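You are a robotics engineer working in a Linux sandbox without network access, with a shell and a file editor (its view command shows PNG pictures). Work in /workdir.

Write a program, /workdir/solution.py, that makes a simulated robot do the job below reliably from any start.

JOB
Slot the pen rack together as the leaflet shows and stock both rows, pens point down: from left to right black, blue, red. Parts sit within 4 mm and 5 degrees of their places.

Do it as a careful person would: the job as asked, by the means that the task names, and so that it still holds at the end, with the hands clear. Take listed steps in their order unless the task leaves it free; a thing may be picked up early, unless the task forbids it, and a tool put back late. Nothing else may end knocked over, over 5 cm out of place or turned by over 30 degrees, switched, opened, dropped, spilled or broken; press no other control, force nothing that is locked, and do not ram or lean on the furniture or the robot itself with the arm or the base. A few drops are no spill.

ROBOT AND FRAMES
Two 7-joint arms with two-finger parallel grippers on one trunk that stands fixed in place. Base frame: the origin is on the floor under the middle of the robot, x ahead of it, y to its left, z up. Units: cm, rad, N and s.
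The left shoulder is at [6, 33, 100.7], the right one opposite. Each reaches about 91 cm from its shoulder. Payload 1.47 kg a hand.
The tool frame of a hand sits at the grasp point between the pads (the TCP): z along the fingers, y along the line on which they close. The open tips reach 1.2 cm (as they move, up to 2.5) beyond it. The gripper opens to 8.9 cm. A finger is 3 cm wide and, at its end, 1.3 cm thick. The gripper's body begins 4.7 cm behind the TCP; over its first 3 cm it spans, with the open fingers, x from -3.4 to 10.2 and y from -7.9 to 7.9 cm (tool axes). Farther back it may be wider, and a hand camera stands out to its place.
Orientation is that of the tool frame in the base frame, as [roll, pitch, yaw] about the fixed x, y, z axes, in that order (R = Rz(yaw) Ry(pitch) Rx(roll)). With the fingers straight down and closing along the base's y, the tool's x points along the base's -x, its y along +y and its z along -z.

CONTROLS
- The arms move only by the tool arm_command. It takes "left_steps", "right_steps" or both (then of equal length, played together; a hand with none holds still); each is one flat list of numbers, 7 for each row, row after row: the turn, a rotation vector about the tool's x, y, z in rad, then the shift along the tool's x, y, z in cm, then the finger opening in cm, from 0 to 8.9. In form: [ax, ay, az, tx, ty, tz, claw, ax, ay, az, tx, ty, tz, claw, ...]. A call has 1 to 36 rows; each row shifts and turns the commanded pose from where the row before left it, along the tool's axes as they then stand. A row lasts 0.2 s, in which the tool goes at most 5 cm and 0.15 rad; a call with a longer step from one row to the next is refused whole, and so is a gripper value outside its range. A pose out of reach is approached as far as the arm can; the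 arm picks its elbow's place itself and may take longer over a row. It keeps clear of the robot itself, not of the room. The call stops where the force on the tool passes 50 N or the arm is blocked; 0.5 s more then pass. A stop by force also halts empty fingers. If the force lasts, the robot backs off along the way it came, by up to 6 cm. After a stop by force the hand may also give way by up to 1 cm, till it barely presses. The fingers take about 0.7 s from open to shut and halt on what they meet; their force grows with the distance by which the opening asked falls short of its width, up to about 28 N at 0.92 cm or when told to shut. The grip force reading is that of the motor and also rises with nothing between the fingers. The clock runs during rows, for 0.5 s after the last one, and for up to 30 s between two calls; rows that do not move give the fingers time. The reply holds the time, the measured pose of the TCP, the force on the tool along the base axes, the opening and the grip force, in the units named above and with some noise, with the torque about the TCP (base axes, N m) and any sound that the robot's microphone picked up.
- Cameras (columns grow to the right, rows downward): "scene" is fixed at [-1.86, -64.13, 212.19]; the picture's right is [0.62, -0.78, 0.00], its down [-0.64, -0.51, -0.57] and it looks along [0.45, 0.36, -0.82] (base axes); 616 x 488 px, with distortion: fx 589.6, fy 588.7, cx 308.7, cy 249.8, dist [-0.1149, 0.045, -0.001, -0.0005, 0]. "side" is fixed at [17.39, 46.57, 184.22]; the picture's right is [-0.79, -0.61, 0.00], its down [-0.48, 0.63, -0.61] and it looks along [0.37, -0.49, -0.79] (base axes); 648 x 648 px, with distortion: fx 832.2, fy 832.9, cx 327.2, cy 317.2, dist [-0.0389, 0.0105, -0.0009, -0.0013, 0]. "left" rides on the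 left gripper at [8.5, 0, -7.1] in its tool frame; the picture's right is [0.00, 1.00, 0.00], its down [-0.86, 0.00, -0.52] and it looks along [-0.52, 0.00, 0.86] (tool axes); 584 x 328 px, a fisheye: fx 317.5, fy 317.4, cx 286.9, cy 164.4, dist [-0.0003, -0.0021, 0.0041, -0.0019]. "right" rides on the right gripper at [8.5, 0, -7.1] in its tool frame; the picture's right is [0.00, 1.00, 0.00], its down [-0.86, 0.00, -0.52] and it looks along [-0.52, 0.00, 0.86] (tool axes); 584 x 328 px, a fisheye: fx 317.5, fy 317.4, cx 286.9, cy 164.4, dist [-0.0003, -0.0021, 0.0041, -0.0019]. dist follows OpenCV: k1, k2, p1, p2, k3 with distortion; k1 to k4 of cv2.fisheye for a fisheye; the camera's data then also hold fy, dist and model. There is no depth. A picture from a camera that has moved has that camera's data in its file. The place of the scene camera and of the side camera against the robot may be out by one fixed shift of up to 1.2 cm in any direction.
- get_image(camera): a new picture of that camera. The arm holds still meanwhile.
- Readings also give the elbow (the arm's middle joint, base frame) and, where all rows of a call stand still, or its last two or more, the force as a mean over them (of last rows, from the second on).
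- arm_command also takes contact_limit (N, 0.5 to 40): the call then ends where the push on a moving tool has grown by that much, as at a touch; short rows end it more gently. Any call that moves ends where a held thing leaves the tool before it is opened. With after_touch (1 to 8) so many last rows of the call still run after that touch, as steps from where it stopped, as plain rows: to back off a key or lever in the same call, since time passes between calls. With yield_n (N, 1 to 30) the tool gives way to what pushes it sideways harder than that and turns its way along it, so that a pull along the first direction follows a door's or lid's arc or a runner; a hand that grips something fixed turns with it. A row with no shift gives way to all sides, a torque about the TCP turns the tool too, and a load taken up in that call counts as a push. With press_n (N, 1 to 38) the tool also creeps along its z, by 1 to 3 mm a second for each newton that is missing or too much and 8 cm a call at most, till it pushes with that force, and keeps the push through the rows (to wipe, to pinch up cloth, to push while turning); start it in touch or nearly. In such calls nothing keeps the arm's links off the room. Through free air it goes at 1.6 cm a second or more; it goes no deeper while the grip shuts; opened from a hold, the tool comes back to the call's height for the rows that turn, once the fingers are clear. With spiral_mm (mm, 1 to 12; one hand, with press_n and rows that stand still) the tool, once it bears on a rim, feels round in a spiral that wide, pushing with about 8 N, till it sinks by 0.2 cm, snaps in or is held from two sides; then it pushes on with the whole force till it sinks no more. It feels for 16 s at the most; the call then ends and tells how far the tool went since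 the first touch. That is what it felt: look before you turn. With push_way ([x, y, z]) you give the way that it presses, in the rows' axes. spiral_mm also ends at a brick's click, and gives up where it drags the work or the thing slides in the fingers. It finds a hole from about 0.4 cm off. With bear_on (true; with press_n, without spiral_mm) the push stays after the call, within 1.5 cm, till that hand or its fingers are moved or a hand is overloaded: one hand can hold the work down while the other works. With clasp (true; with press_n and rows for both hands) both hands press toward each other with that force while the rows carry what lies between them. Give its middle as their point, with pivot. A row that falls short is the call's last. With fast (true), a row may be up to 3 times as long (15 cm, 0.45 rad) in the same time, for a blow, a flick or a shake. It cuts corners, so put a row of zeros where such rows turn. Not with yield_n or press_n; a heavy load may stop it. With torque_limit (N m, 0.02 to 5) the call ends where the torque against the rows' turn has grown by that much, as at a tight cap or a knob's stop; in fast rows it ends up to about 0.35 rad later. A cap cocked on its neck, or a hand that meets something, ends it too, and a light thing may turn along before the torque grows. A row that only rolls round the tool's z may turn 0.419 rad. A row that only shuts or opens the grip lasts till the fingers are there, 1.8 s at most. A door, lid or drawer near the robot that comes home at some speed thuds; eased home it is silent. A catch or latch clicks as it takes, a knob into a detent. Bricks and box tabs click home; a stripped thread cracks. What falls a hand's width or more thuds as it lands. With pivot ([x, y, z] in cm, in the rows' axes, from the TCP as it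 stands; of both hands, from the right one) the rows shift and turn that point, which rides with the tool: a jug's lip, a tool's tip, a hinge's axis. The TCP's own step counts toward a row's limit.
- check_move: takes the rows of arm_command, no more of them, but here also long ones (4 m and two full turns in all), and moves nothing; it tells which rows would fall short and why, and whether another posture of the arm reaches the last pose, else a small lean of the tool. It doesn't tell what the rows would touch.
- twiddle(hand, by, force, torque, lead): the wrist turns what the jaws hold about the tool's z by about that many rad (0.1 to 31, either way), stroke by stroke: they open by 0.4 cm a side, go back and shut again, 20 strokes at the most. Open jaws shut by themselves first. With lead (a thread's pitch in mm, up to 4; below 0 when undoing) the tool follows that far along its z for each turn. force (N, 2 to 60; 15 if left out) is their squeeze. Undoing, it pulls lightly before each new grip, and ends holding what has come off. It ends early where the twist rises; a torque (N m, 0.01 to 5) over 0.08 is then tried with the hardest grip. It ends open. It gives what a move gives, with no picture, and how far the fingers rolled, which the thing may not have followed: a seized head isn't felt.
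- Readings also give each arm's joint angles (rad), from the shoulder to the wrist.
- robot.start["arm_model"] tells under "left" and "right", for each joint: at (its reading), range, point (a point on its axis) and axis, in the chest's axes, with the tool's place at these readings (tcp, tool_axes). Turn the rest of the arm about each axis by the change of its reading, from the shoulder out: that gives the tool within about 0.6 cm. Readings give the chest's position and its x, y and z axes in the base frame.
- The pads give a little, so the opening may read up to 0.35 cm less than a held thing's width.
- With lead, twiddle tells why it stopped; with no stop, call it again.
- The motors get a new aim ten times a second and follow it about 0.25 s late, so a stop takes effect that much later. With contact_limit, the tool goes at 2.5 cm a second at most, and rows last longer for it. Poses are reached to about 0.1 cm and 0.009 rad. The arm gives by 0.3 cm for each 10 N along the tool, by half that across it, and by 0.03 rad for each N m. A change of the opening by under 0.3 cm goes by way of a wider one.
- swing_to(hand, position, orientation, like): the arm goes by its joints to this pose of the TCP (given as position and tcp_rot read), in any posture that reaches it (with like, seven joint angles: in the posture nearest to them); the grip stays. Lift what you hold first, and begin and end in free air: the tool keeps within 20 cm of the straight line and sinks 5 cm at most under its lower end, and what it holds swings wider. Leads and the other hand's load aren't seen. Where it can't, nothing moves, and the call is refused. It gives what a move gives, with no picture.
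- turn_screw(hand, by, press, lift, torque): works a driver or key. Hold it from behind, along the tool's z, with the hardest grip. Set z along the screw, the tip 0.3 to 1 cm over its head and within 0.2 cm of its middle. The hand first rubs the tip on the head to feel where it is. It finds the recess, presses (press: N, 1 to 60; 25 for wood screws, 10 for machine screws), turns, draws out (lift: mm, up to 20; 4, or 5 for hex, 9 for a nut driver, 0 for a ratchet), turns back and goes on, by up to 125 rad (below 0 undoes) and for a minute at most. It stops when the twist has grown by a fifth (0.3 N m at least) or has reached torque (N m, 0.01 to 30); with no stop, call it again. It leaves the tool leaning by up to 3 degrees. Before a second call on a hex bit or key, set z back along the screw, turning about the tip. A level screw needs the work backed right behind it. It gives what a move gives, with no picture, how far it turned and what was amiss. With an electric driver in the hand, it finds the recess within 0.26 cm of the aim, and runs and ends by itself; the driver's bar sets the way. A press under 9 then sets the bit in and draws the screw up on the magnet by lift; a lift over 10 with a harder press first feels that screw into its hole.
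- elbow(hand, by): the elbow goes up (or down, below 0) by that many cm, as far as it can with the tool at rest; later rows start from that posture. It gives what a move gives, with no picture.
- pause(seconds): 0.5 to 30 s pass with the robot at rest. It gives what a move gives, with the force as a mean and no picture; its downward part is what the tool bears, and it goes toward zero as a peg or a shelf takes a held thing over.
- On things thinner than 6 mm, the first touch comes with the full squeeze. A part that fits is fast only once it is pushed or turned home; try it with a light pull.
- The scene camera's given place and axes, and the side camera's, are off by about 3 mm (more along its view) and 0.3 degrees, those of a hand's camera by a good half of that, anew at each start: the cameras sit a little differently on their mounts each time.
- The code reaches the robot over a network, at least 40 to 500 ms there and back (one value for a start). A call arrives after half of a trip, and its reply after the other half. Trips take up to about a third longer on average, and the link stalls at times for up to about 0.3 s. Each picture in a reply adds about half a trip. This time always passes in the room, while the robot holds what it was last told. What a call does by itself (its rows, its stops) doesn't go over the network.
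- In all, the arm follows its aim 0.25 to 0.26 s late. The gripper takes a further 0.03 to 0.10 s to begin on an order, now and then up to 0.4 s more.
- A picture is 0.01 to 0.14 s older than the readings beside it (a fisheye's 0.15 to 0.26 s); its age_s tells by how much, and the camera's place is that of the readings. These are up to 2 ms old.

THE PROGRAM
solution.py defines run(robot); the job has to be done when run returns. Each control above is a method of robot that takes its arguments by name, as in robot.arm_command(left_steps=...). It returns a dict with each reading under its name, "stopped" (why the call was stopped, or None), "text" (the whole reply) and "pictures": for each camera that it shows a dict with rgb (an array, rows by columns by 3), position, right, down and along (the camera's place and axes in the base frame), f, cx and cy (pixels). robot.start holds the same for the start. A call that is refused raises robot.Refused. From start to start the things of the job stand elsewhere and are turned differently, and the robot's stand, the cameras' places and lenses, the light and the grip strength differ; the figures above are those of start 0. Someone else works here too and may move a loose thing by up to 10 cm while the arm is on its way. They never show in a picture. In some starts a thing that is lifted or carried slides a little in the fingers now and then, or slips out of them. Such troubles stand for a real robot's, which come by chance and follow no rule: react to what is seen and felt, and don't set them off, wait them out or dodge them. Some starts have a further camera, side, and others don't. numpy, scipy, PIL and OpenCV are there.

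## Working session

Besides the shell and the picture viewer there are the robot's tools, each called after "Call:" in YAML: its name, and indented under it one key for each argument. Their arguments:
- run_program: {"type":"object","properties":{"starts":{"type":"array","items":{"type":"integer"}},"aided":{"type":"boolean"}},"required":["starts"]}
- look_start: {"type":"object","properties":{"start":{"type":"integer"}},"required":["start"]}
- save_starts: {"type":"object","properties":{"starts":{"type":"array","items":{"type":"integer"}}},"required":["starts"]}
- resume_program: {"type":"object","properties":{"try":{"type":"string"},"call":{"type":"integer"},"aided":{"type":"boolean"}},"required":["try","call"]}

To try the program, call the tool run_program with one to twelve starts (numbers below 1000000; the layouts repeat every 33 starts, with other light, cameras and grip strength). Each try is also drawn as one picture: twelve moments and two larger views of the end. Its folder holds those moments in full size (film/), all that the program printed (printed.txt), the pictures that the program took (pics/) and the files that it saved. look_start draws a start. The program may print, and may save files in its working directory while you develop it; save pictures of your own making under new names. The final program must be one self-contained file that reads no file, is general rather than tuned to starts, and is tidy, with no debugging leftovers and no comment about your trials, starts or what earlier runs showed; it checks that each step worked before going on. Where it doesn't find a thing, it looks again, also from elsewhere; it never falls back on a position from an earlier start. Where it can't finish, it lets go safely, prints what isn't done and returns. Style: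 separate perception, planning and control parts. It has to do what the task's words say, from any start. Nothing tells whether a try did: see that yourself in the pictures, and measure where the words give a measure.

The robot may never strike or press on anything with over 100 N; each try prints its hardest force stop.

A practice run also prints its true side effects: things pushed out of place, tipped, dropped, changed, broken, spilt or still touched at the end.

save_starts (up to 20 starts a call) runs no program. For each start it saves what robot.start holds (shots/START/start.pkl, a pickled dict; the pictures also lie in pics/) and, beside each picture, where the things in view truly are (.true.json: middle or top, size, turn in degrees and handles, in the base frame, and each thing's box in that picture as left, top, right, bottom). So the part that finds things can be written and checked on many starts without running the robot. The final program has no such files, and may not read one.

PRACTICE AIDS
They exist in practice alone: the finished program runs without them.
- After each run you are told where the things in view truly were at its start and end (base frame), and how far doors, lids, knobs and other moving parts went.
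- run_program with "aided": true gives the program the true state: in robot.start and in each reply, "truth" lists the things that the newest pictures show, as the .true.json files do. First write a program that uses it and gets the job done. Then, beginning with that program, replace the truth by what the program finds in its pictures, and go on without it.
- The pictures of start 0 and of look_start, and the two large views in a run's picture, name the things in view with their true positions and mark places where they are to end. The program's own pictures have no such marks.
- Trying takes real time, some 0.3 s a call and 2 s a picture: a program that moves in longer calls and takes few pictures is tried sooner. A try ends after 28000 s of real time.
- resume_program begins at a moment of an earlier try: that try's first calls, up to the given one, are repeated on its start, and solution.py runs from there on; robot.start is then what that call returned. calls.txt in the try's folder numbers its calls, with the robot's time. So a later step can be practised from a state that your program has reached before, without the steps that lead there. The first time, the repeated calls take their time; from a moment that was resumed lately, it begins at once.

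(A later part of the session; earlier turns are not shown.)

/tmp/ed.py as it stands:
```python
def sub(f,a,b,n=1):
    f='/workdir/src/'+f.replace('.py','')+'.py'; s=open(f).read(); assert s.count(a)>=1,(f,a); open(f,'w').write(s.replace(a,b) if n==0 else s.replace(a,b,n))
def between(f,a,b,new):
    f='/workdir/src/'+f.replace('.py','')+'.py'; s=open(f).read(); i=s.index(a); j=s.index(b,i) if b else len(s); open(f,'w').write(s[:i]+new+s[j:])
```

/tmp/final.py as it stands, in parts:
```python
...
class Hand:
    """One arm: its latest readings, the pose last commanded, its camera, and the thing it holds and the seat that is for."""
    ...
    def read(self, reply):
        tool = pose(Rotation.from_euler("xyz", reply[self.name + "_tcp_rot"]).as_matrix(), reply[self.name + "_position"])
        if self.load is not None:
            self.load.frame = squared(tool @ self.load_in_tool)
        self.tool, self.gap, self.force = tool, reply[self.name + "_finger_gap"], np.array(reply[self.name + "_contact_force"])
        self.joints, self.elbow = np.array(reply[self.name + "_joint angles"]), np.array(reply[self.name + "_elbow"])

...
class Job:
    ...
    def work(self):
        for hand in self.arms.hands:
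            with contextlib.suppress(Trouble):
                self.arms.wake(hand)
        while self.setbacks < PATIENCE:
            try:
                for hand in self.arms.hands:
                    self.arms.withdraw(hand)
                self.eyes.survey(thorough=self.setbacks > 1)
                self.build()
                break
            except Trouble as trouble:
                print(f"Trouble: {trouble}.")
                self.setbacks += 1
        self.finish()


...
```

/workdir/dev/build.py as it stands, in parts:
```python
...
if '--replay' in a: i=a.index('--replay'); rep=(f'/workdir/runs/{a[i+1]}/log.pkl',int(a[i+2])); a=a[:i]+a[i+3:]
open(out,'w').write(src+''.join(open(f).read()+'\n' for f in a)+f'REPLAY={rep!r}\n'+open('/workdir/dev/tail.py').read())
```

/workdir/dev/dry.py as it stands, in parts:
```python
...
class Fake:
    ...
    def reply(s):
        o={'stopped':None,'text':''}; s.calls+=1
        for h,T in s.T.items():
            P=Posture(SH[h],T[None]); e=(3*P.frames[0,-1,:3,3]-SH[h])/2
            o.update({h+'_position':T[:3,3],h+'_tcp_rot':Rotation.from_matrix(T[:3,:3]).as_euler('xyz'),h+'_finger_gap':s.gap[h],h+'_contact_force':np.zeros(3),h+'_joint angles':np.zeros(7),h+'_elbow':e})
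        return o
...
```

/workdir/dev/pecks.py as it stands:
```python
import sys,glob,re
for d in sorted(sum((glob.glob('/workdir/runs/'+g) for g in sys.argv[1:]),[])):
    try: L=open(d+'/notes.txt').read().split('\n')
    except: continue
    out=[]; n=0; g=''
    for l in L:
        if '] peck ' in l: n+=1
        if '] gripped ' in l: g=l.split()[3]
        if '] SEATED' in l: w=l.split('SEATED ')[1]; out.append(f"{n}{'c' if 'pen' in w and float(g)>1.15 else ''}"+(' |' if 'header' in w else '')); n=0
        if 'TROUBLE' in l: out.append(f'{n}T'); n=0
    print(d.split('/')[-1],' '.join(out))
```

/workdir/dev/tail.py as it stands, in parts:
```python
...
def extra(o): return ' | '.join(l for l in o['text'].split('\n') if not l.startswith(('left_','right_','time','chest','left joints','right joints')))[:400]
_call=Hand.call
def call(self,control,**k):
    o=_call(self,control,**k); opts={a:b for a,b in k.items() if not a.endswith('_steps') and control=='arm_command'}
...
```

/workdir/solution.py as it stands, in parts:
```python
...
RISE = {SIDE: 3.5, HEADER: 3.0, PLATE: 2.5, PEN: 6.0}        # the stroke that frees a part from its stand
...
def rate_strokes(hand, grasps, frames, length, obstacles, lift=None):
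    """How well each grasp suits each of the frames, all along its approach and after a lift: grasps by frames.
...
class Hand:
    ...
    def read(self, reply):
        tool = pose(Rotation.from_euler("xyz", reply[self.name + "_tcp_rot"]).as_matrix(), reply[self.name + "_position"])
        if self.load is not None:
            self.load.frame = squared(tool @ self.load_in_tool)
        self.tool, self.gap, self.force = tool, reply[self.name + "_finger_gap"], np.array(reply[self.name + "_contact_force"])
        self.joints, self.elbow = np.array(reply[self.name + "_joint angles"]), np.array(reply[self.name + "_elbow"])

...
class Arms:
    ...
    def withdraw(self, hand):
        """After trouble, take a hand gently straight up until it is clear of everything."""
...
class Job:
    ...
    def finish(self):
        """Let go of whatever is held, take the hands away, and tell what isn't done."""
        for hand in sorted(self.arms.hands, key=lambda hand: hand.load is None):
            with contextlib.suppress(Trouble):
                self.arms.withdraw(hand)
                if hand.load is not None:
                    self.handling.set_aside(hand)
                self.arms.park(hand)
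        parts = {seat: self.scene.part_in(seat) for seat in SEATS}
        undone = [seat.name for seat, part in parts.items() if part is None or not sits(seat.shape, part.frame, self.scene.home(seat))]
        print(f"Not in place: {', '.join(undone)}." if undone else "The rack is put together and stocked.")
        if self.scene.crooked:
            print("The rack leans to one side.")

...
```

```bash
cd /workdir; python3 dev/build.py; python3 -c "import ast;ast.parse(open('solution.py').read())"; grep -n "stay=True" solution.py; ls cases | head; ls shots | wc -l; ls shots/0
```

```text
2613:                self.watch(stay=True, move=self.seat.shape is PEN or attempt % 7 == 6)      # a pen shows only to the free hand
024_start0
024_start2
024_start3
024_start4
024_start5
33
pics
start.pkl
```

Call:
run_program:
  starts: [79,81]
  aided: true

```text
start 79: the program ran to its end; ended at 929 s after 518 calls; force stops 0; side effects: none; picture: runs/030_start79/film.png
truly, at the start (base frame, cm): side panel middle [56.5, 24.1, 80.8], turned -14.0 degrees; hole plate middle [76.0, -7.0, 75.4], turned -88.0 degrees; side panel middle [60.9, 23.0, 80.8], turned 166.0 degrees; hole plate middle [82.2, -6.7, 75.4], turned -88.0 degrees; header panel middle [65.6, 21.8, 80.8], turned -104.0 degrees; click pen middle [60.6, -17.1, 81.7], turned -88.0 degrees; click pen middle [60.8, -21.2, 81.7], turned -18.0 degrees; click pen middle [60.9, -25.3, 81.7], turned 52.0 degrees; click pen middle [65.3, -16.7, 81.7], turned 122.0 degrees; click pen middle [65.4, -21.1, 81.7], turned -168.0 degrees; click pen middle [65.6, -25.4, 81.7], turned -98.0 degrees; panel holder middle [60.9, 23.0, 75.0], turned -104.0 degrees; pen rack base middle [61.0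, -3.0, 76.7], turned -90.0 degrees
truly, at the end (base frame, cm): side panel middle [60.9, -9.6, 80.8], turned -90.0 degrees; hole plate middle [62.6, -3.1, 83.6], turned -90.0 degrees; side panel middle [60.9, 3.6, 80.8], turned -90.0 degrees; hole plate middle [56.9, -3.0, 80.2], turned -90.0 degrees; header panel middle [66.0, -3.0, 89.0], turned -90.0 degrees; click pen middle [62.8, -7.0, 85.5], turned -14.0 degrees; click pen middle [57.0, 0.7, 82.1], turned -49.0 degrees; click pen middle [62.9, -2.8, 85.5], turned 6.0 degrees; click pen middle [57.3, -3.2, 82.1], turned 0.0 degrees; click pen middle [56.6, -6.8, 82.1], turned 144.0 degrees; click pen middle [62.1, 0.3, 85.5], turned 162.0 degrees; arm sleeve pack middle [33.0, 65.0, 98.1], turned -6.0 degrees; arm sleeve pack middle [17.0, 65.0, 98.1], turned -1.0 degrees
The rack is put together and stocked.

start 81: the program ran to its end; ended at 1031 s after 536 calls; force stops 0; side effects: none; picture: runs/030_start81/film.png
truly, at the start (base frame, cm): side panel middle [57.8, 22.2, 80.8], turned 27.0 degrees; hole plate middle [74.2, -0.2, 75.4], turned -93.0 degrees; side panel middle [61.9, 24.3, 80.8], turned -153.0 degrees; hole plate middle [80.4, -0.5, 75.4], turned -93.0 degrees; header panel middle [66.2, 26.5, 80.8], turned -63.0 degrees; click pen middle [60.3, -18.6, 81.7], turned -78.0 degrees; click pen middle [61.3, -22.6, 81.7], turned -8.0 degrees; click pen middle [62.2, -26.6, 81.7], turned 62.0 degrees; click pen middle [64.9, -17.3, 81.7], turned 132.0 degrees; click pen middle [65.8, -21.6, 81.7], turned -158.0 degrees; click pen middle [66.8, -25.8, 81.7], turned -88.0 degrees; panel holder middle [61.9, 24.3, 75.0], turned -63.0 degrees; pen rack base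 middle [61.0, 2.0, 76.7], turned -90.0 degrees
truly, at the end (base frame, cm): side panel middle [61.0, -4.6, 80.8], turned -90.0 degrees; hole plate middle [62.7, 2.0, 83.6], turned -90.0 degrees; side panel middle [61.0, 8.6, 80.8], turned -90.0 degrees; hole plate middle [57.1, 2.0, 80.2], turned -90.0 degrees; header panel middle [66.1, 2.0, 89.0], turned -90.0 degrees; click pen middle [62.6, -1.9, 85.5], turned -14.0 degrees; click pen middle [57.1, 5.3, 82.1], turned -6.0 degrees; click pen middle [63.1, 2.0, 85.5], turned -9.0 degrees; click pen middle [57.0, 2.3, 82.1], turned 150.0 degrees; click pen middle [57.5, -1.5, 82.1], turned 56.0 degrees; click pen middle [62.5, 5.6, 85.5], turned 162.0 degrees; arm sleeve pack middle [33.0, 70.0, 98.1], turned -6.0 degrees; arm sleeve pack middle [17.0, 70.0, 98.1], turned -1.0 degrees
The rack is put together and stocked.
```

```bash
cd /workdir; python3 dev/pecks.py '030*'; python3 dev/endstate.py '030*'; python3 dev/penerr.py '030*'; cat dev/endstate.py; tail -1 runs/030_start*/notes.txt
```

```text
030_start79 2 2 2 2 2 | 1 1 1 1 1c 1
030_start81 2 2 2 2 4 | 1 1 1 1c 2 1c
030_start79 0.54/6 0.40/3 0.47/3 0.40/3 0.40/5 0.11/0
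030_start81 0.05/0 0.55/3 0.30/2 0.56/3 0.30/3 0.34/4
12 offset>0.4 0.5833333333333334 tilt>5 0.08333333333333333 [[0.40311289 3.        ]
 [0.54908327 4.9       ]
 [0.55802512 5.89      ]]
030* 12 fail 1 pen [ 0.01 -0.04  0.02] [0.05 0.03 0.04] plate [ 0.01 -0.    0.07] [0.03 0.03 0.03] rel [-0.   -0.03] [0.06 0.05] peck [-0.  0.] [0.05 0.06]
 fails [[-0.17, -0.12]]
 worst ok [[0.12, 0.18], [-0.02, 0.18], [0.12, -0.01], [-0.09, 0.05], [0.04, 0.08], [-0.07, -0.01], [0.06, 0.03], [0.01, 0.06], [0.02, -0.02], [-0.02, -0.01], [-0.02, 0.02]]
"""endstate.py RUNGLOB: last true offsets of the pens against their seats"""
import pickle,glob,sys,re,numpy as np,gc
A=[]
for d in sorted(sum((glob.glob('/workdir/runs/'+g) for g in sys.argv[1:]),[])):
    try: L=pickle.load(open(d+'/log.pkl','rb'))
    except Exception: continue
    b=None; P={}
    for n,k,o in L:
        if not o.get('pictures'): continue
        T=o.get('truth',[])
        b=next((t for t in T if t['name']=='pen rack base'),b)
        if b is None: continue
        a=np.radians(b['yaw']+90); R=np.array([[np.cos(a),-np.sin(a)],[np.sin(a),np.cos(a)]])
        for t in T:
            if t['name']!='click pen': continue
            p=(np.array(t['centre'][:2])-b['centre'][:2])@R
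            for x,z in ((1.65,85.5),(-3.95,82.1)):
                for y in (3.6,0,-3.6):
                    if abs(t['centre'][2]-z)<.3 and np.hypot(p[0]-x,p[1]-y)<1.7: P[x,y]=(np.hypot(p[0]-x,p[1]-y),t['tilt'])
    if P: print(d.split('/')[-1],' '.join(f'{o:.2f}/{t}' for o,t in P.values())); A+=P.values()
    del L; gc.collect()
A=np.array(A); print(len(A),'offset>0.4',(A[:,0]>.4).mean(),'tilt>5',(A[:,1]>5).mean(),np.percentile(A,[50,90,99],0))tail: option used in invalid context -- 1
```

```bash
cd /workdir; for d in runs/02[3-9]_* runs/030*; do [ -f $d/notes.txt ] || continue; t=$(grep TROUBLE $d/notes.txt | sed 's/.*TROUBLE //' | cut -c1-48 | tr '\n' ';' | cut -c1-230); echo "$(basename $d) $(tail -1 $d/printed.txt | cut -c1-22) | $t"; done | grep -v "^028" | awk -F'|' 'length($2)>2{print} length($2)<=2{n++} END{print n" runs without trouble"}'
```

```text
023_start33 Trouble: the pen is no | the pen is not where it was;
023_start34 Trouble: there is no f | there is no free way for the arm;
023_start35 Trouble: the pen is no | the pen is not where it was;
023_start37 Trouble: no part for t | the right side panel does not go in;no part for the back hole plate is to be seen;the header has left the left hand;no part for the header is to be seen;
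023_start38 Trouble: the pen is no | the pen is not where it was;
023_start39  | the hole plate has left the left hand;the pen is not where it was;the pen is not where it was;the base is not where it was;
023_start40 Trouble: the left arm  | the left side panel does not go in;the left arm fell short of its goal;
023_start44 Trouble: the pen is no | the pen is not where it was;the pen is not where it was;the pen is not where it was;the pen is not where it was;
023_start46 Trouble: the pen is no | the pen is not where it was;
023_start49 Trouble: the pen is no | the pen is not where it was;
023_start54 Trouble: the hole plat | the hole plate has left the right hand;
024_start1 recovered 1 passes 0 f | the fingers met something on the way to the pen;the pen has left the right hand;
024_start2 no grasp [74.41 23.64  | the header has left the left hand;
024_start4 no grasp [ 55.73 -20.8 | the fingers did not close on the pen;the fingers did not close on the pen;the fingers did not close on the pen;
025_start22 The rack is put togeth | no part for the back hole plate is to be seen wi;
025_start27 The rack is put togeth | the black pen of the front row does not go in;
025_start30 Not in place: right si | the side panel has left the left hand;the panel holder is not where it was;the hole plate has left the left hand;the fingers did not close on the hole plate;no part for the right side panel is to be seen w;no part for the right si
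025_start41 Not in place: header,  | the pen has left the right hand;the pen and the rack do not show as they should;no part for the red pen of the front row is to b;no part for the red pen of the front row is to b;no part for the red pen of the front row is to b;no 
025_start42 The rack is put togeth | the side panel has left the left hand;
025_start45 The rack is put togeth | the red pen of the back row does not go in;the blue pen of the front row does not go in;
025_start47 The rack is put togeth | the side panel has left the left hand;the side panel has left the left hand;the blue pen of the back row does not go in;
025_start48 The rack is put togeth | the side panel has left the left hand;
026_start52 The rack is put togeth | the red pen of the front row does not go in;the red pen of the back row does not sit in its ;the red pen of the back row does not go in;
026_start55 Trouble: the hole plat | the plate met something on its way to the table;the hole plate is not where it was;
026_start56 The rack is put togeth | the blue pen of the back row does not go in;
026_start60 The rack is put togeth | the blue pen of the back row does not go in;
027_start63 The rack is put togeth | the right arm fell short of its goal;the blue pen of the back row does not sit in its;the blue pen of the back row does not sit in its;the red pen of the back row does not sit in its ;
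027_start65 Not in place: black pe | the pen and the rack do not show as they should;the black pen of the back row does not sit in it;the black pen of the back row does not sit in it;the red pen of the back row does not sit in its ;the blue pen of the back row does n
027_start68 The rack is put togeth | the front hole plate does not go in;
027_start69 ENDOFLOG cpu cap | the right arm stopped in row 3 (right hand): the;the red pen of the back row does not sit in its ;the fingers met something on the way to the pen;the red pen of the back row does not sit in its ;the pen is not where it was;
027_start70 The rack is put togeth | the pen and the rack do not show as they should;the fingers met something on the way to the pen;the fingers met something on the way to the pen;the fingers met something on the way to the pen;the pen is not where it was;
027_start72 Not in place: header,  | the hole plate has left the left hand;the hole plate is not where it was;the hole plate has left the left hand;the header has left the left hand;no part for the header is to be seen within reac;no part for the header is to be seen
029_start75 The rack is put togeth | the pen and the rack do not show as they should;
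029_start78 The rack is put togeth | the blue pen of the back row does not go in;the blue pen of the back row does not sit in its;the pen block is not where it was;
029_start79 The rack leans to one  | the red pen of the front row does not go in;the red pen of the front row does not go in;the red pen of the front row does not go in;the red pen of the front row does not go in;the red pen of the front row does not go in;the red pe
29 runs without trouble
```

```bash
cd /workdir; cat > /tmp/e2.py <<'E'
exec(open('/tmp/ed.py').read())
sub('50_control','self.tool, self.gap, self.force = tool, reply[self.name + "_finger_gap"], np.array(reply[self.name + "_contact_force"])','self.tool, self.gap = tool, reply[self.name + "_finger_gap"]')
s=open('/workdir/dev/tail.py').read()
s=s.replace("_call=Hand.call\n","_read=Hand.read\ndef read(self,reply): _read(self,reply); self.force=np.array(reply[self.name+'_contact_force'])\nHand.read=read\n_call=Hand.call\n",1)
open('/workdir/dev/tail.py','w').write(s)
sub('60_job','except Trouble as trouble:\n                note','except (Trouble, ValueError) as trouble:      # the latter is a fit or a plan that breaks down\n                note')
E
python3 /tmp/e2.py; cat dev/build.py; python3 dev/build.py --final --out /tmp/final.py; wc /tmp/final.py; python3 -m pyflakes /tmp/final.py 2>&1 | head; python3 -m pycodestyle --max-line-length=150 /tmp/final.py 2>&1 | head; awk 'length>140' /tmp/final.py | wc -l; grep -n -B3 "^# =====" /tmp/final.py | grep -v "# " | head -60
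```

```text
"""build.py [exp.py] [--replay RUN CALL] [--out path] [--final]"""
import sys,glob,ast,re
a=sys.argv[1:]; src=''.join(open(f).read().rstrip('\n')+'\n\n\n' for f in sorted(glob.glob('/workdir/src/*.py')))
out='/workdir/solution.py'
if '--out' in a: i=a.index('--out'); out=a[i+1]; a=a[:i]+a[i+2:]
if '--final' in a:
    lines=src.split('\n'); drop=set()
    for n in ast.walk(ast.parse(src)):
        if isinstance(n,ast.Expr) and isinstance(n.value,ast.Call) and getattr(n.value.func,'id','')=='note': drop|=set(range(n.lineno-1,n.end_lineno))
    src='\n'.join(l for i,l in enumerate(lines) if i not in drop).rstrip()+'\n'
    tree=ast.parse(src); assert 'note(' not in src
    words=re.findall(r'[A-Za-z_]\w*',re.sub(r'""".*?"""|#[^\n]*','',src,flags=re.S))
    import collections; count=collections.Counter(words)
    print('used once:',[w for w in {n.name for n in ast.walk(tree) if isinstance(n,(ast.FunctionDef,ast.ClassDef))}|{n.id for n in ast.walk(tree) if isinstance(n,ast.Name) and isinstance(n.ctx,ast.Store)}|{n.attr for n in ast.walk(tree) if isinstance(n,ast.Attribute) and isinstance(n.ctx,ast.Store)} if count[w]==1 and not w.startswith('_')])
    for f in ast.walk(tree):
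        if isinstance(f,ast.FunctionDef):
            st={n.id for n in ast.walk(f) if isinstance(n,ast.Name) and isinstance(n.ctx,ast.Store)}|{x.arg for x in f.args.args}; ld={n.id for n in ast.walk(f) if isinstance(n,ast.Name) and isinstance(n.ctx,ast.Load)}
            if st-ld-{'_','self','cls'}: print('unused in',f.name,st-ld-{'_','self'})
    open(out,'w').write(src); print(len(src.split('\n')),'lines, longest',max(map(len,src.split('\n')))); sys.exit()
rep=()
if '--replay' in a: i=a.index('--replay'); rep=(f'/workdir/runs/{a[i+1]}/log.pkl',int(a[i+2])); a=a[:i]+a[i+3:]
open(out,'w').write(src+''.join(open(f).read()+'\n' for f in a)+f'REPLAY={rep!r}\n'+open('/workdir/dev/tail.py').read())
used once: ['run']
2725 lines, longest 151
  2724  18075 149143 /tmp/final.py
python3.13: No module named pyflakes
python3.13: No module named pycodestyle
7
24-    """An arm has no way to where it should go; nothing has moved."""
25-
26-
--
243-    return (a * b).sum(-1, keepdims=True)
244-
245-
--
489-REST_HEIGHT = 1.2
490-
491-
--
751-    return best
752-
753-
--
897-    return (*COLOURS, None)[votes.argmax()] if votes.sum() >= 2 else None
898-
899-
--
1080-    return frame @ spin(Z, heading(frame[2, :2])) if part.shape is PEN else frame
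1081-
1082-
--
1448-        return fit if part.grasp is None or fit.support > enough else fit_slid(fit, part.shape, guess, views, spread, others, axes)
1449-
1450-
--
1546-        return room, posture
1547-
1548-
--
1667-    return tools[np.argsort(doubts)]
1668-
1669-
--
1946-    return moved(frame, targets[lead] - apply(frame, ends[lead]))
1947-
1948-
--
2040-        return min(options, key=lambda option: option[0])[1:]
2041-
2042-
--
2186-        return View(self.camera, moved(camera_pose(picture), self.camera_offset), Boxes.joined(blocked), picture["rgb"], end_on)
2187-
2188-
--
2262-            hand.feel(target, limit=8.0, step=0.3)
2263-
2264-
--
2376-        return amiss
2377-
2378-
--
2505-        self.release(hand)
2506-
2507-
--
```

```bash
cd /workdir; sed -n 150,300p src/46_grasp.py; cat src/47_order.py
```

```text
        merit = np.minimum(room, 1.2) + posture.ease + np.where(room < 0.05, 4 * room - 2.5, 0)
        ratings[chosen] = np.where((room > -BRUSH) & (tips > TABLE_Z - 0.2), merit, -np.inf).reshape(tools.shape[:3]).min(2)
        for failure in hand.failures:
            ratings[chosen] -= np.maximum(1 - np.linalg.norm((tools[:, :, 0] - failure) * [2, 2, 2, 0.4], axis=(2, 3)) / 2, 0)
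    return ratings


def way_out(part, obstacles):
    """The shift by which a fallen part comes free most easily."""
    ways = np.vstack([Z, part.frame[:3, :3].T, -part.frame[:3, :3].T, unit(RANDOM.normal(size=(60, 3)) + Z)])
    ways, boxes = ways[ways[:, 2] > 0], part.boxes
    frames = np.array([[shift(*far * way) @ boxes.frames for far in (0.5, 1, 2, 3, 4.5)] for way in ways])
    return 4.5 * ways[(np.minimum(obstacles.gaps(frames, boxes.halves).min(2), 0.3).mean(1) + 0.3 * ways[:, 2]).argmax()]


class Transfer:
    """A hand that is to take a part, its grasp, the index of the way to take it, how good all that is, and the lift if it is not plain."""

    def __init__(self, hand, part, grasp, way, rating, lift=None):
        self.hand, self.part, self.grasp, self.way, self.rating, self.lift = hand, part, grasp, way, rating, lift

    @property
    def frame(self):
        """The part's pose as it is gripped, by where it is now known to be."""
        return self.part.frame @ ways_to_take(self.part)[self.way][0]

    @property
    def tool(self):
        return self.frame @ self.grasp.tool

    @property
    def approach(self):
        return self.frame[:3, :3] @ self.grasp.approach


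def plan_transfer(hand, part, goals, drop, obstacles):
    """How a hand best takes a part with a regular grasp to one of some goals, which lie at the foot of upright strokes."""
    grasps, (turns, costs), goals = GRASPS[part.shape], zip(*ways_to_take(part)), with_spins(part.shape, goals)
    taking = (rate_strokes(hand, grasps, part.frame @ turns, RISE[part.shape], obstacles) - costs) / 2 - [[grasp.cost] for grasp in grasps]
    chosen = np.argsort(-taking.max(1))[:max(1, min(np.isfinite(taking).any(1).sum(), 5000 // len(goals)))]
    placing = rate_strokes(hand, [grasps[index] for index in chosen], goals, drop, obstacles) / 2
    ratings = (taking[chosen, :, None] + placing[:, None] - angles_between(part.frame @ turns, goals) / 600).max(2)
    best, way = np.unravel_index(ratings.argmax(), ratings.shape)
    return Transfer(hand, part, grasps[chosen[best]], way, ratings.max())


def plan_rescue(hand, part, obstacles):
    """How a hand best gets hold of a fallen part in any way at all, for the other hand to take it over."""
    grasps, (turns, costs) = makeshift_grasps(part.shape) + GRASPS[part.shape], zip(*ways_to_take(part))
    lift = way_out(part, obstacles) if part.astray else RISE[part.shape] * part.frame[:3, 2]
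    ratings = (rate_strokes(hand, grasps, part.frame @ turns, RISE[part.shape], obstacles, lift=lift) - costs) / 2 - [[grasp.cost] for grasp in grasps]
    best, way = np.unravel_index(ratings.argmax(), ratings.shape)
    return Transfer(hand, part, grasps[best], way, ratings.max() - 0.7, lift)


def best_goal(hand, goals, costs, drop, obstacles):
    """Of some poses for the part that a hand holds, the one that it reaches best, or None."""
    part, goals = hand.load, with_spins(hand.load.shape, goals)
    held = Grasp(inverse(hand.load_in_tool), part.grasp.opening, part.grasp.width, 0.0)
    ratings = (rate_strokes(hand, [held], goals, drop, obstacles)[0] - np.repeat(costs, len(SPINS[part.shape]))
               - angles_between(part.frame[None], goals)[0] / 300)
    return goals[ratings.argmax()] if ratings.max() > -np.inf else None


def second_grasps(giver, goals, drop, obstacles):
    """Transfers, best first, by which the other hand could take a part out of the giver's hand as far as both hands go."""
    part, taker, rise = giver.load, giver.other, RISE[giver.load.shape]
    turns, regular, makeshift = np.array([turn for turn, _ in ways_to_take(part)]), GRASPS[part.shape], makeshift_grasps(part.shape)
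    fingers = Body(giver.shoulder, part.grasp.opening).hand.placed(inverse(giver.load_in_tool))
    holding = Boxes.joined(fingers.placed(shift(*far * part.grasp.approach)) for far in (0, rise / 2, rise))
    placing = rate_strokes(taker, regular, with_spins(part.shape, goals[:12]), drop, obstacles).max(1) / 2
    transfers = []
    for grasp, use in zip(regular + makeshift, np.concatenate([np.maximum(placing, -1.2), np.full(len(makeshift), -1.0)])):
        hand = Body(taker.shoulder, grasp.opening).hand
        rooms = holding.gaps((turns[:, None] @ grasp.stroke(rise))[:, :, None] @ hand.frames, hand.halves).min((1, 2))
        transfers += [Transfer(taker, part, grasp, way, use - grasp.cost + min(room, 2.5) / 3) for way, room in enumerate(rooms) if room > 0.8]
    return sorted(transfers, key=lambda transfer: -transfer.rating)


def plan_handover(giver, goals, drop, obstacles, risk):
    """The pose at which a hand best holds its part out, and the transfer by which the other one takes it there."""
    part, taker, rise, size = giver.load, giver.other, RISE[giver.load.shape], 6000
    rotations = Rotation.from_quat(RANDOM.normal(size=(size, 4))).as_matrix()
    centres = RANDOM.uniform((54, -22, 82), (80, 26, 104), (size, 3))
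    frames = frames_from(rotations[..., 0], rotations[..., 2], centres) @ shift(*-part.shape.middle)
    tools = frames[:, None] @ Grasp(inverse(giver.load_in_tool), 0, 0, 0, approach=part.grasp.approach).stroke(rise)
    room, posture = giver.body().assess(tools, obstacles, 1.5)
    merits = np.where(room > 2.5, posture.ease - 0.1 * abs(posture.twist), -np.inf).reshape(tools.shape[:2]).min(1)
    merits -= risk(centres) / 20 + angles_between(giver.aim[None], tools[:, 0])[0] / 300
    frames, tools, merits = (values[np.isfinite(merits)] for values in (frames, tools, merits))
    options = []
    for transfer in second_grasps(giver, goals, drop, obstacles)[:300:5] if len(frames) else ():
        strokes = (frames @ ways_to_take(part)[transfer.way][0])[:, None] @ transfer.grasp.stroke(rise)
        room, posture = Body(taker.shoulder, transfer.grasp.opening).assess(strokes, obstacles, 1.5)
        totals = merits + np.where(room > 2.0, posture.ease - 0.1 * abs(posture.twist), -np.inf).reshape(strokes.shape[:2]).min(1)
        options += [(transfer.rating + totals[index] / 2, tools[index, 0], strokes[index], transfer) for index in np.argsort(-totals)[:8]]
    for merit, tool, stroke, transfer in sorted(options, key=lambda option: -option[0]):
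        arm = Body(giver.shoulder, giver.gap).boxes(tool, giver.shoulder + Z)
        if merit > -np.inf and Body(taker.shoulder, transfer.grasp.opening).assess(stroke, arm)[0].min() > 0.8:
            return tool, transfer
    raise Blocked(f"the hands cannot pass the {part.name} between them")


def plan_rest(hand, places, obstacles):
    """The tool pose at which a hand's load lies as low as it can on one of some places of the table."""
    load, rotations = hand.load.shape, Rotation.from_quat(RANDOM.normal(size=(3000, 4))).as_matrix()
    frames = np.array([pose(rotation) @ shift(*-load.middle) for rotation in rotations])
    heights = np.array([-load.boxes.placed(frame).lowest for frame in frames])
    frames[:, :3, 3] += RANDOM.choice(places, len(frames))[:, :3, 3] * [1, 1, 0] + np.outer(TABLE_Z + heights, Z)
    tools = frames @ inverse(hand.load_in_tool)
    return tools[np.where(hand.body().assess(tools, obstacles)[0] > 0.03, heights, np.inf).argmin()]


def plan_nudge(hands, home, side, obstacles):
    """The hand that best sets its shut fingers against one edge of the header at home, and its pose there."""
    edge = (0, side * (HEADER_LENGTH / 2 + FINGER), HEADER_HEIGHT - 1.2)
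    nudges = [Grasp(hand_pose(edge, azimuth, tilt) @ shift(0, 0, -1.5), 0.0, 0.0, 0.0, approach=side * Y)
              for azimuth in (0, 180) for tilt in range(-40, 41, 5)]
    ratings = np.array([rate_strokes(hand, nudges, home[None], RISE[HEADER], obstacles)[:, 0] for hand in hands])
    hand, best = np.unravel_index(ratings.argmax(), ratings.shape)
    return hands[hand], home @ nudges[best].tool


def line_up(home, ends, targets, lead):
    """The pose nearest to home that points a part's ends at the targets, with the leading end right on its own."""
    swing = np.cross(unit(home[:3, :3] @ (ends[0] - ends[-1])), unit(targets[0] - targets[-1]))
    frame = pose(turn(swing)) @ home
    return moved(frame, targets[lead] - apply(frame, ends[lead]))


# ======================================================================
# Planning: what to take next
# ======================================================================

HANDY = 0.4                                  # the least rating of a transfer that can be relied on


class Planner:
    """Decides which part is taken next, by which hand, and where it goes."""

    def __init__(self, scene, hands):
        self.scene, self.hands = scene, hands

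    def best_transfer(self, parts, goals, drop, extra=Boxes(), without=()):
        return max((plan_transfer(hand, part, goals, drop, Boxes.joined([extra, self.scene.obstacles(part, *without)]))
                    for part in parts for hand in self.hands), key=lambda transfer: transfer.rating)

    def regular_transfer(self, parts, goals, drop):
        """The best transfer, clear of leaning pens if that can be had."""
        best = self.best_transfer(parts, goals, drop, self.scene.leaning(*parts))
        return self.best_transfer(parts, goals, drop) if best.rating < -1 else best

    def any_transfer(self, parts, goals, drop):
        """The best transfer, or where that is poor a better way for the hands to get hold of one of the parts."""
        best = self.regular_transfer(parts, goals, drop)
        rescues = [plan_rescue(hand, part, self.scene.obstacles(part)) for part in parts for hand in self.hands
                   if best.rating < (0 if part.astray else -1)]
        return max([best] + rescues, key=lambda transfer: transfer.rating)

    def goal_for(self, hand, goals, costs, drop):
        """The goal that suits the part in a hand best, clear of leaning pens if that can be had, or None."""
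        options = (best_goal(hand, goals, costs, drop, Boxes.joined([extra, self.scene.obstacles(hand.load)]))
                   for extra in (self.scene.leaning(), Boxes()))
        return next((goal for goal in options if goal is not None), None)

    def standing_sides(self):
        """The room that the side panels will take, with their play."""
        return Boxes.joined(SIDE.boxes.placed(self.scene.home(seat)) for seat in SIDE_SEATS).grown(0.2)

    def handy_places(self, plate, least=-np.inf):
        """Places on the bare table from which a plate can go to either seat once the side panels stand, and their costs."""
        places, grasps = self.scene.bare_places(), GRASPS[PLATE]
        later, ratings = Boxes.joined([self.standing_sides(), self.scene.obstacles(plate)]), np.full(len(places), -np.inf)
        for hand in self.hands if len(places) else ():
            placing = np.min([rate_strokes(hand, grasps, with_spins(PLATE, [self.scene.home(seat)]), seat.hover, later).max(1)
                              for seat in PLATE_SEATS], 0) / 2 - [grasp.cost for grasp in grasps]
            easy = np.argsort(-placing)[:12:3]
            taking = rate_strokes(hand, [grasps[index] for index in easy], with_spins(PLATE, places), RISE[PLATE], later)
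            ratings = np.maximum(ratings, (taking / 2 + placing[easy, None]).reshape(len(easy), -1, 2).max((0, 2)))
        costs = sum(np.linalg.norm(places[:, :3, 3] - thing.middle, axis=1) for thing in (self.scene.base, plate)) / 70 - ratings
        bar = max(least, min(HANDY + 0.15, ratings.max(initial=-np.inf) - 0.1))
        best = [index for index in np.argsort(costs) if ratings[index] > bar][:250]
        return places[best], costs[best]

    def destination(self, part, seat):
        """The goals for a part that is meant for a seat or else for the table, their costs, and the height to come down from."""
        if seat is not None:
            return [self.scene.home(seat)], [0.0], seat.hover
        places, costs = self.handy_places(part)
        if not len(places):
            raise Trouble(f"there is no room on the table for the {part.name}")
        return places, costs, RISE[PLATE]

    def plate_to_stage(self):
        """A transfer to a handier place for a plate that lies astray or that the side panels would put out of reach, or None."""
        for plate in sorted(self.scene.loose(PLATE), key=lambda plate: (not plate.astray, -plate.frame[0, 3])):
            rating = -np.inf if plate.astray else min(
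                self.best_transfer([plate], [self.scene.home(seat)], seat.hover, self.standing_sides(), self.scene.loose(SIDE)).rating
                for seat in PLATE_SEATS)
            note('later', rpy(plate.frame), round(rating, 2))
            places = self.handy_places(plate, max(rating, HANDY) + 0.15 if rating > -np.inf else rating)[0] if rating < HANDY else ()
            if len(places):
                transfer = (self.any_transfer if plate.astray else self.best_transfer)([plate], places, RISE[PLATE])
                if transfer.rating > rating:
                    return transfer
        return None

    def next_transfer(self):
        """The transfer to make and the seat that it is for: plates that must make way, then strays, then for the hardest seat."""
        seats, options = self.scene.open_seats(), []
        staging = self.plate_to_stage() if seats == SIDE_SEATS else None
        if staging is not None:
            return staging, None
        for seat in seats:
            parts = self.scene.loose(*seat.kind)
            transfers = [self.any_transfer(some, [self.scene.home(seat)], seat.hover)
                         for some in ([part for part in parts if part.astray is astray] for astray in (True, False)) if some]
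            transfers = [transfer for transfer in transfers if transfer.rating > -np.inf]
            if transfers:
                options.append(((not transfers[0].part.astray, transfers[-1].rating), transfers[0], seat))
        if not options:
            raise Trouble(f"no part for the {seats[0].name} is to be seen within reach")
        return min(options, key=lambda option: option[0])[1:]
```

```bash
cd /workdir; cat > /tmp/e3.py <<'E'
exec(open('/tmp/ed.py').read())
sub('60_job','''            with contextlib.suppress(Trouble):
                self.arms.withdraw(hand)''','''            with contextlib.suppress(Trouble, ValueError):
                self.arms.withdraw(hand)''')
sub('46_grasp','''    ratings = (rate_strokes(hand, grasps, part.frame @ turns, RISE[part.shape], obstacles, lift=lift) - costs) / 2 - [[grasp.cost] for grasp in grasps]
''','''    taking = rate_strokes(hand, grasps, part.frame @ turns, RISE[part.shape], obstacles, lift=lift)
    ratings = (taking - costs) / 2 - [[grasp.cost] for grasp in grasps]
''')
E
python3 /tmp/e3.py; python3 dev/build.py --final; awk 'length>140{print NR": "$0}' solution.py; python3 -c "import solution"; mkdir -p keep; cp solution.py keep/final_031.py
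```

```text
used once: ['run']
2726 lines, longest 147
216:             np.minimum.at(result, first + near, separation(rotations, centres[mine, :, near].T, self.halves[mine].T, halves[first + near].T))
441:     return (abs(offset) < ((0.9, 0.9, 0.6) if shape is PEN else (0.4, 0.8, 0.35))).all() and max(abs(angles)) < (18 if shape is PEN else lean)
835:             for height in (REST_HEIGHT, 0.0) for guess in spot(views, others, "white", PLATE_WIDTH, PLATE_LENGTH, TABLE_Z + height + SHEET, 6)]
1174:         return Boxes.joined([self.furniture] + [thing.shape.boxes.placed(thing.expected if thing.seat and thing.shape is PEN else thing.frame)
1895:         transfers += [Transfer(taker, part, grasp, way, use - grasp.cost + min(room, 2.5) / 3) for way, room in enumerate(rooms) if room > 0.8]
2301:             options = plan_viewpoints(hand.body(), hand.camera, hand.aim, targets, [*known, *views], self.arms.obstacles(hand), with_mount, lowest)
```

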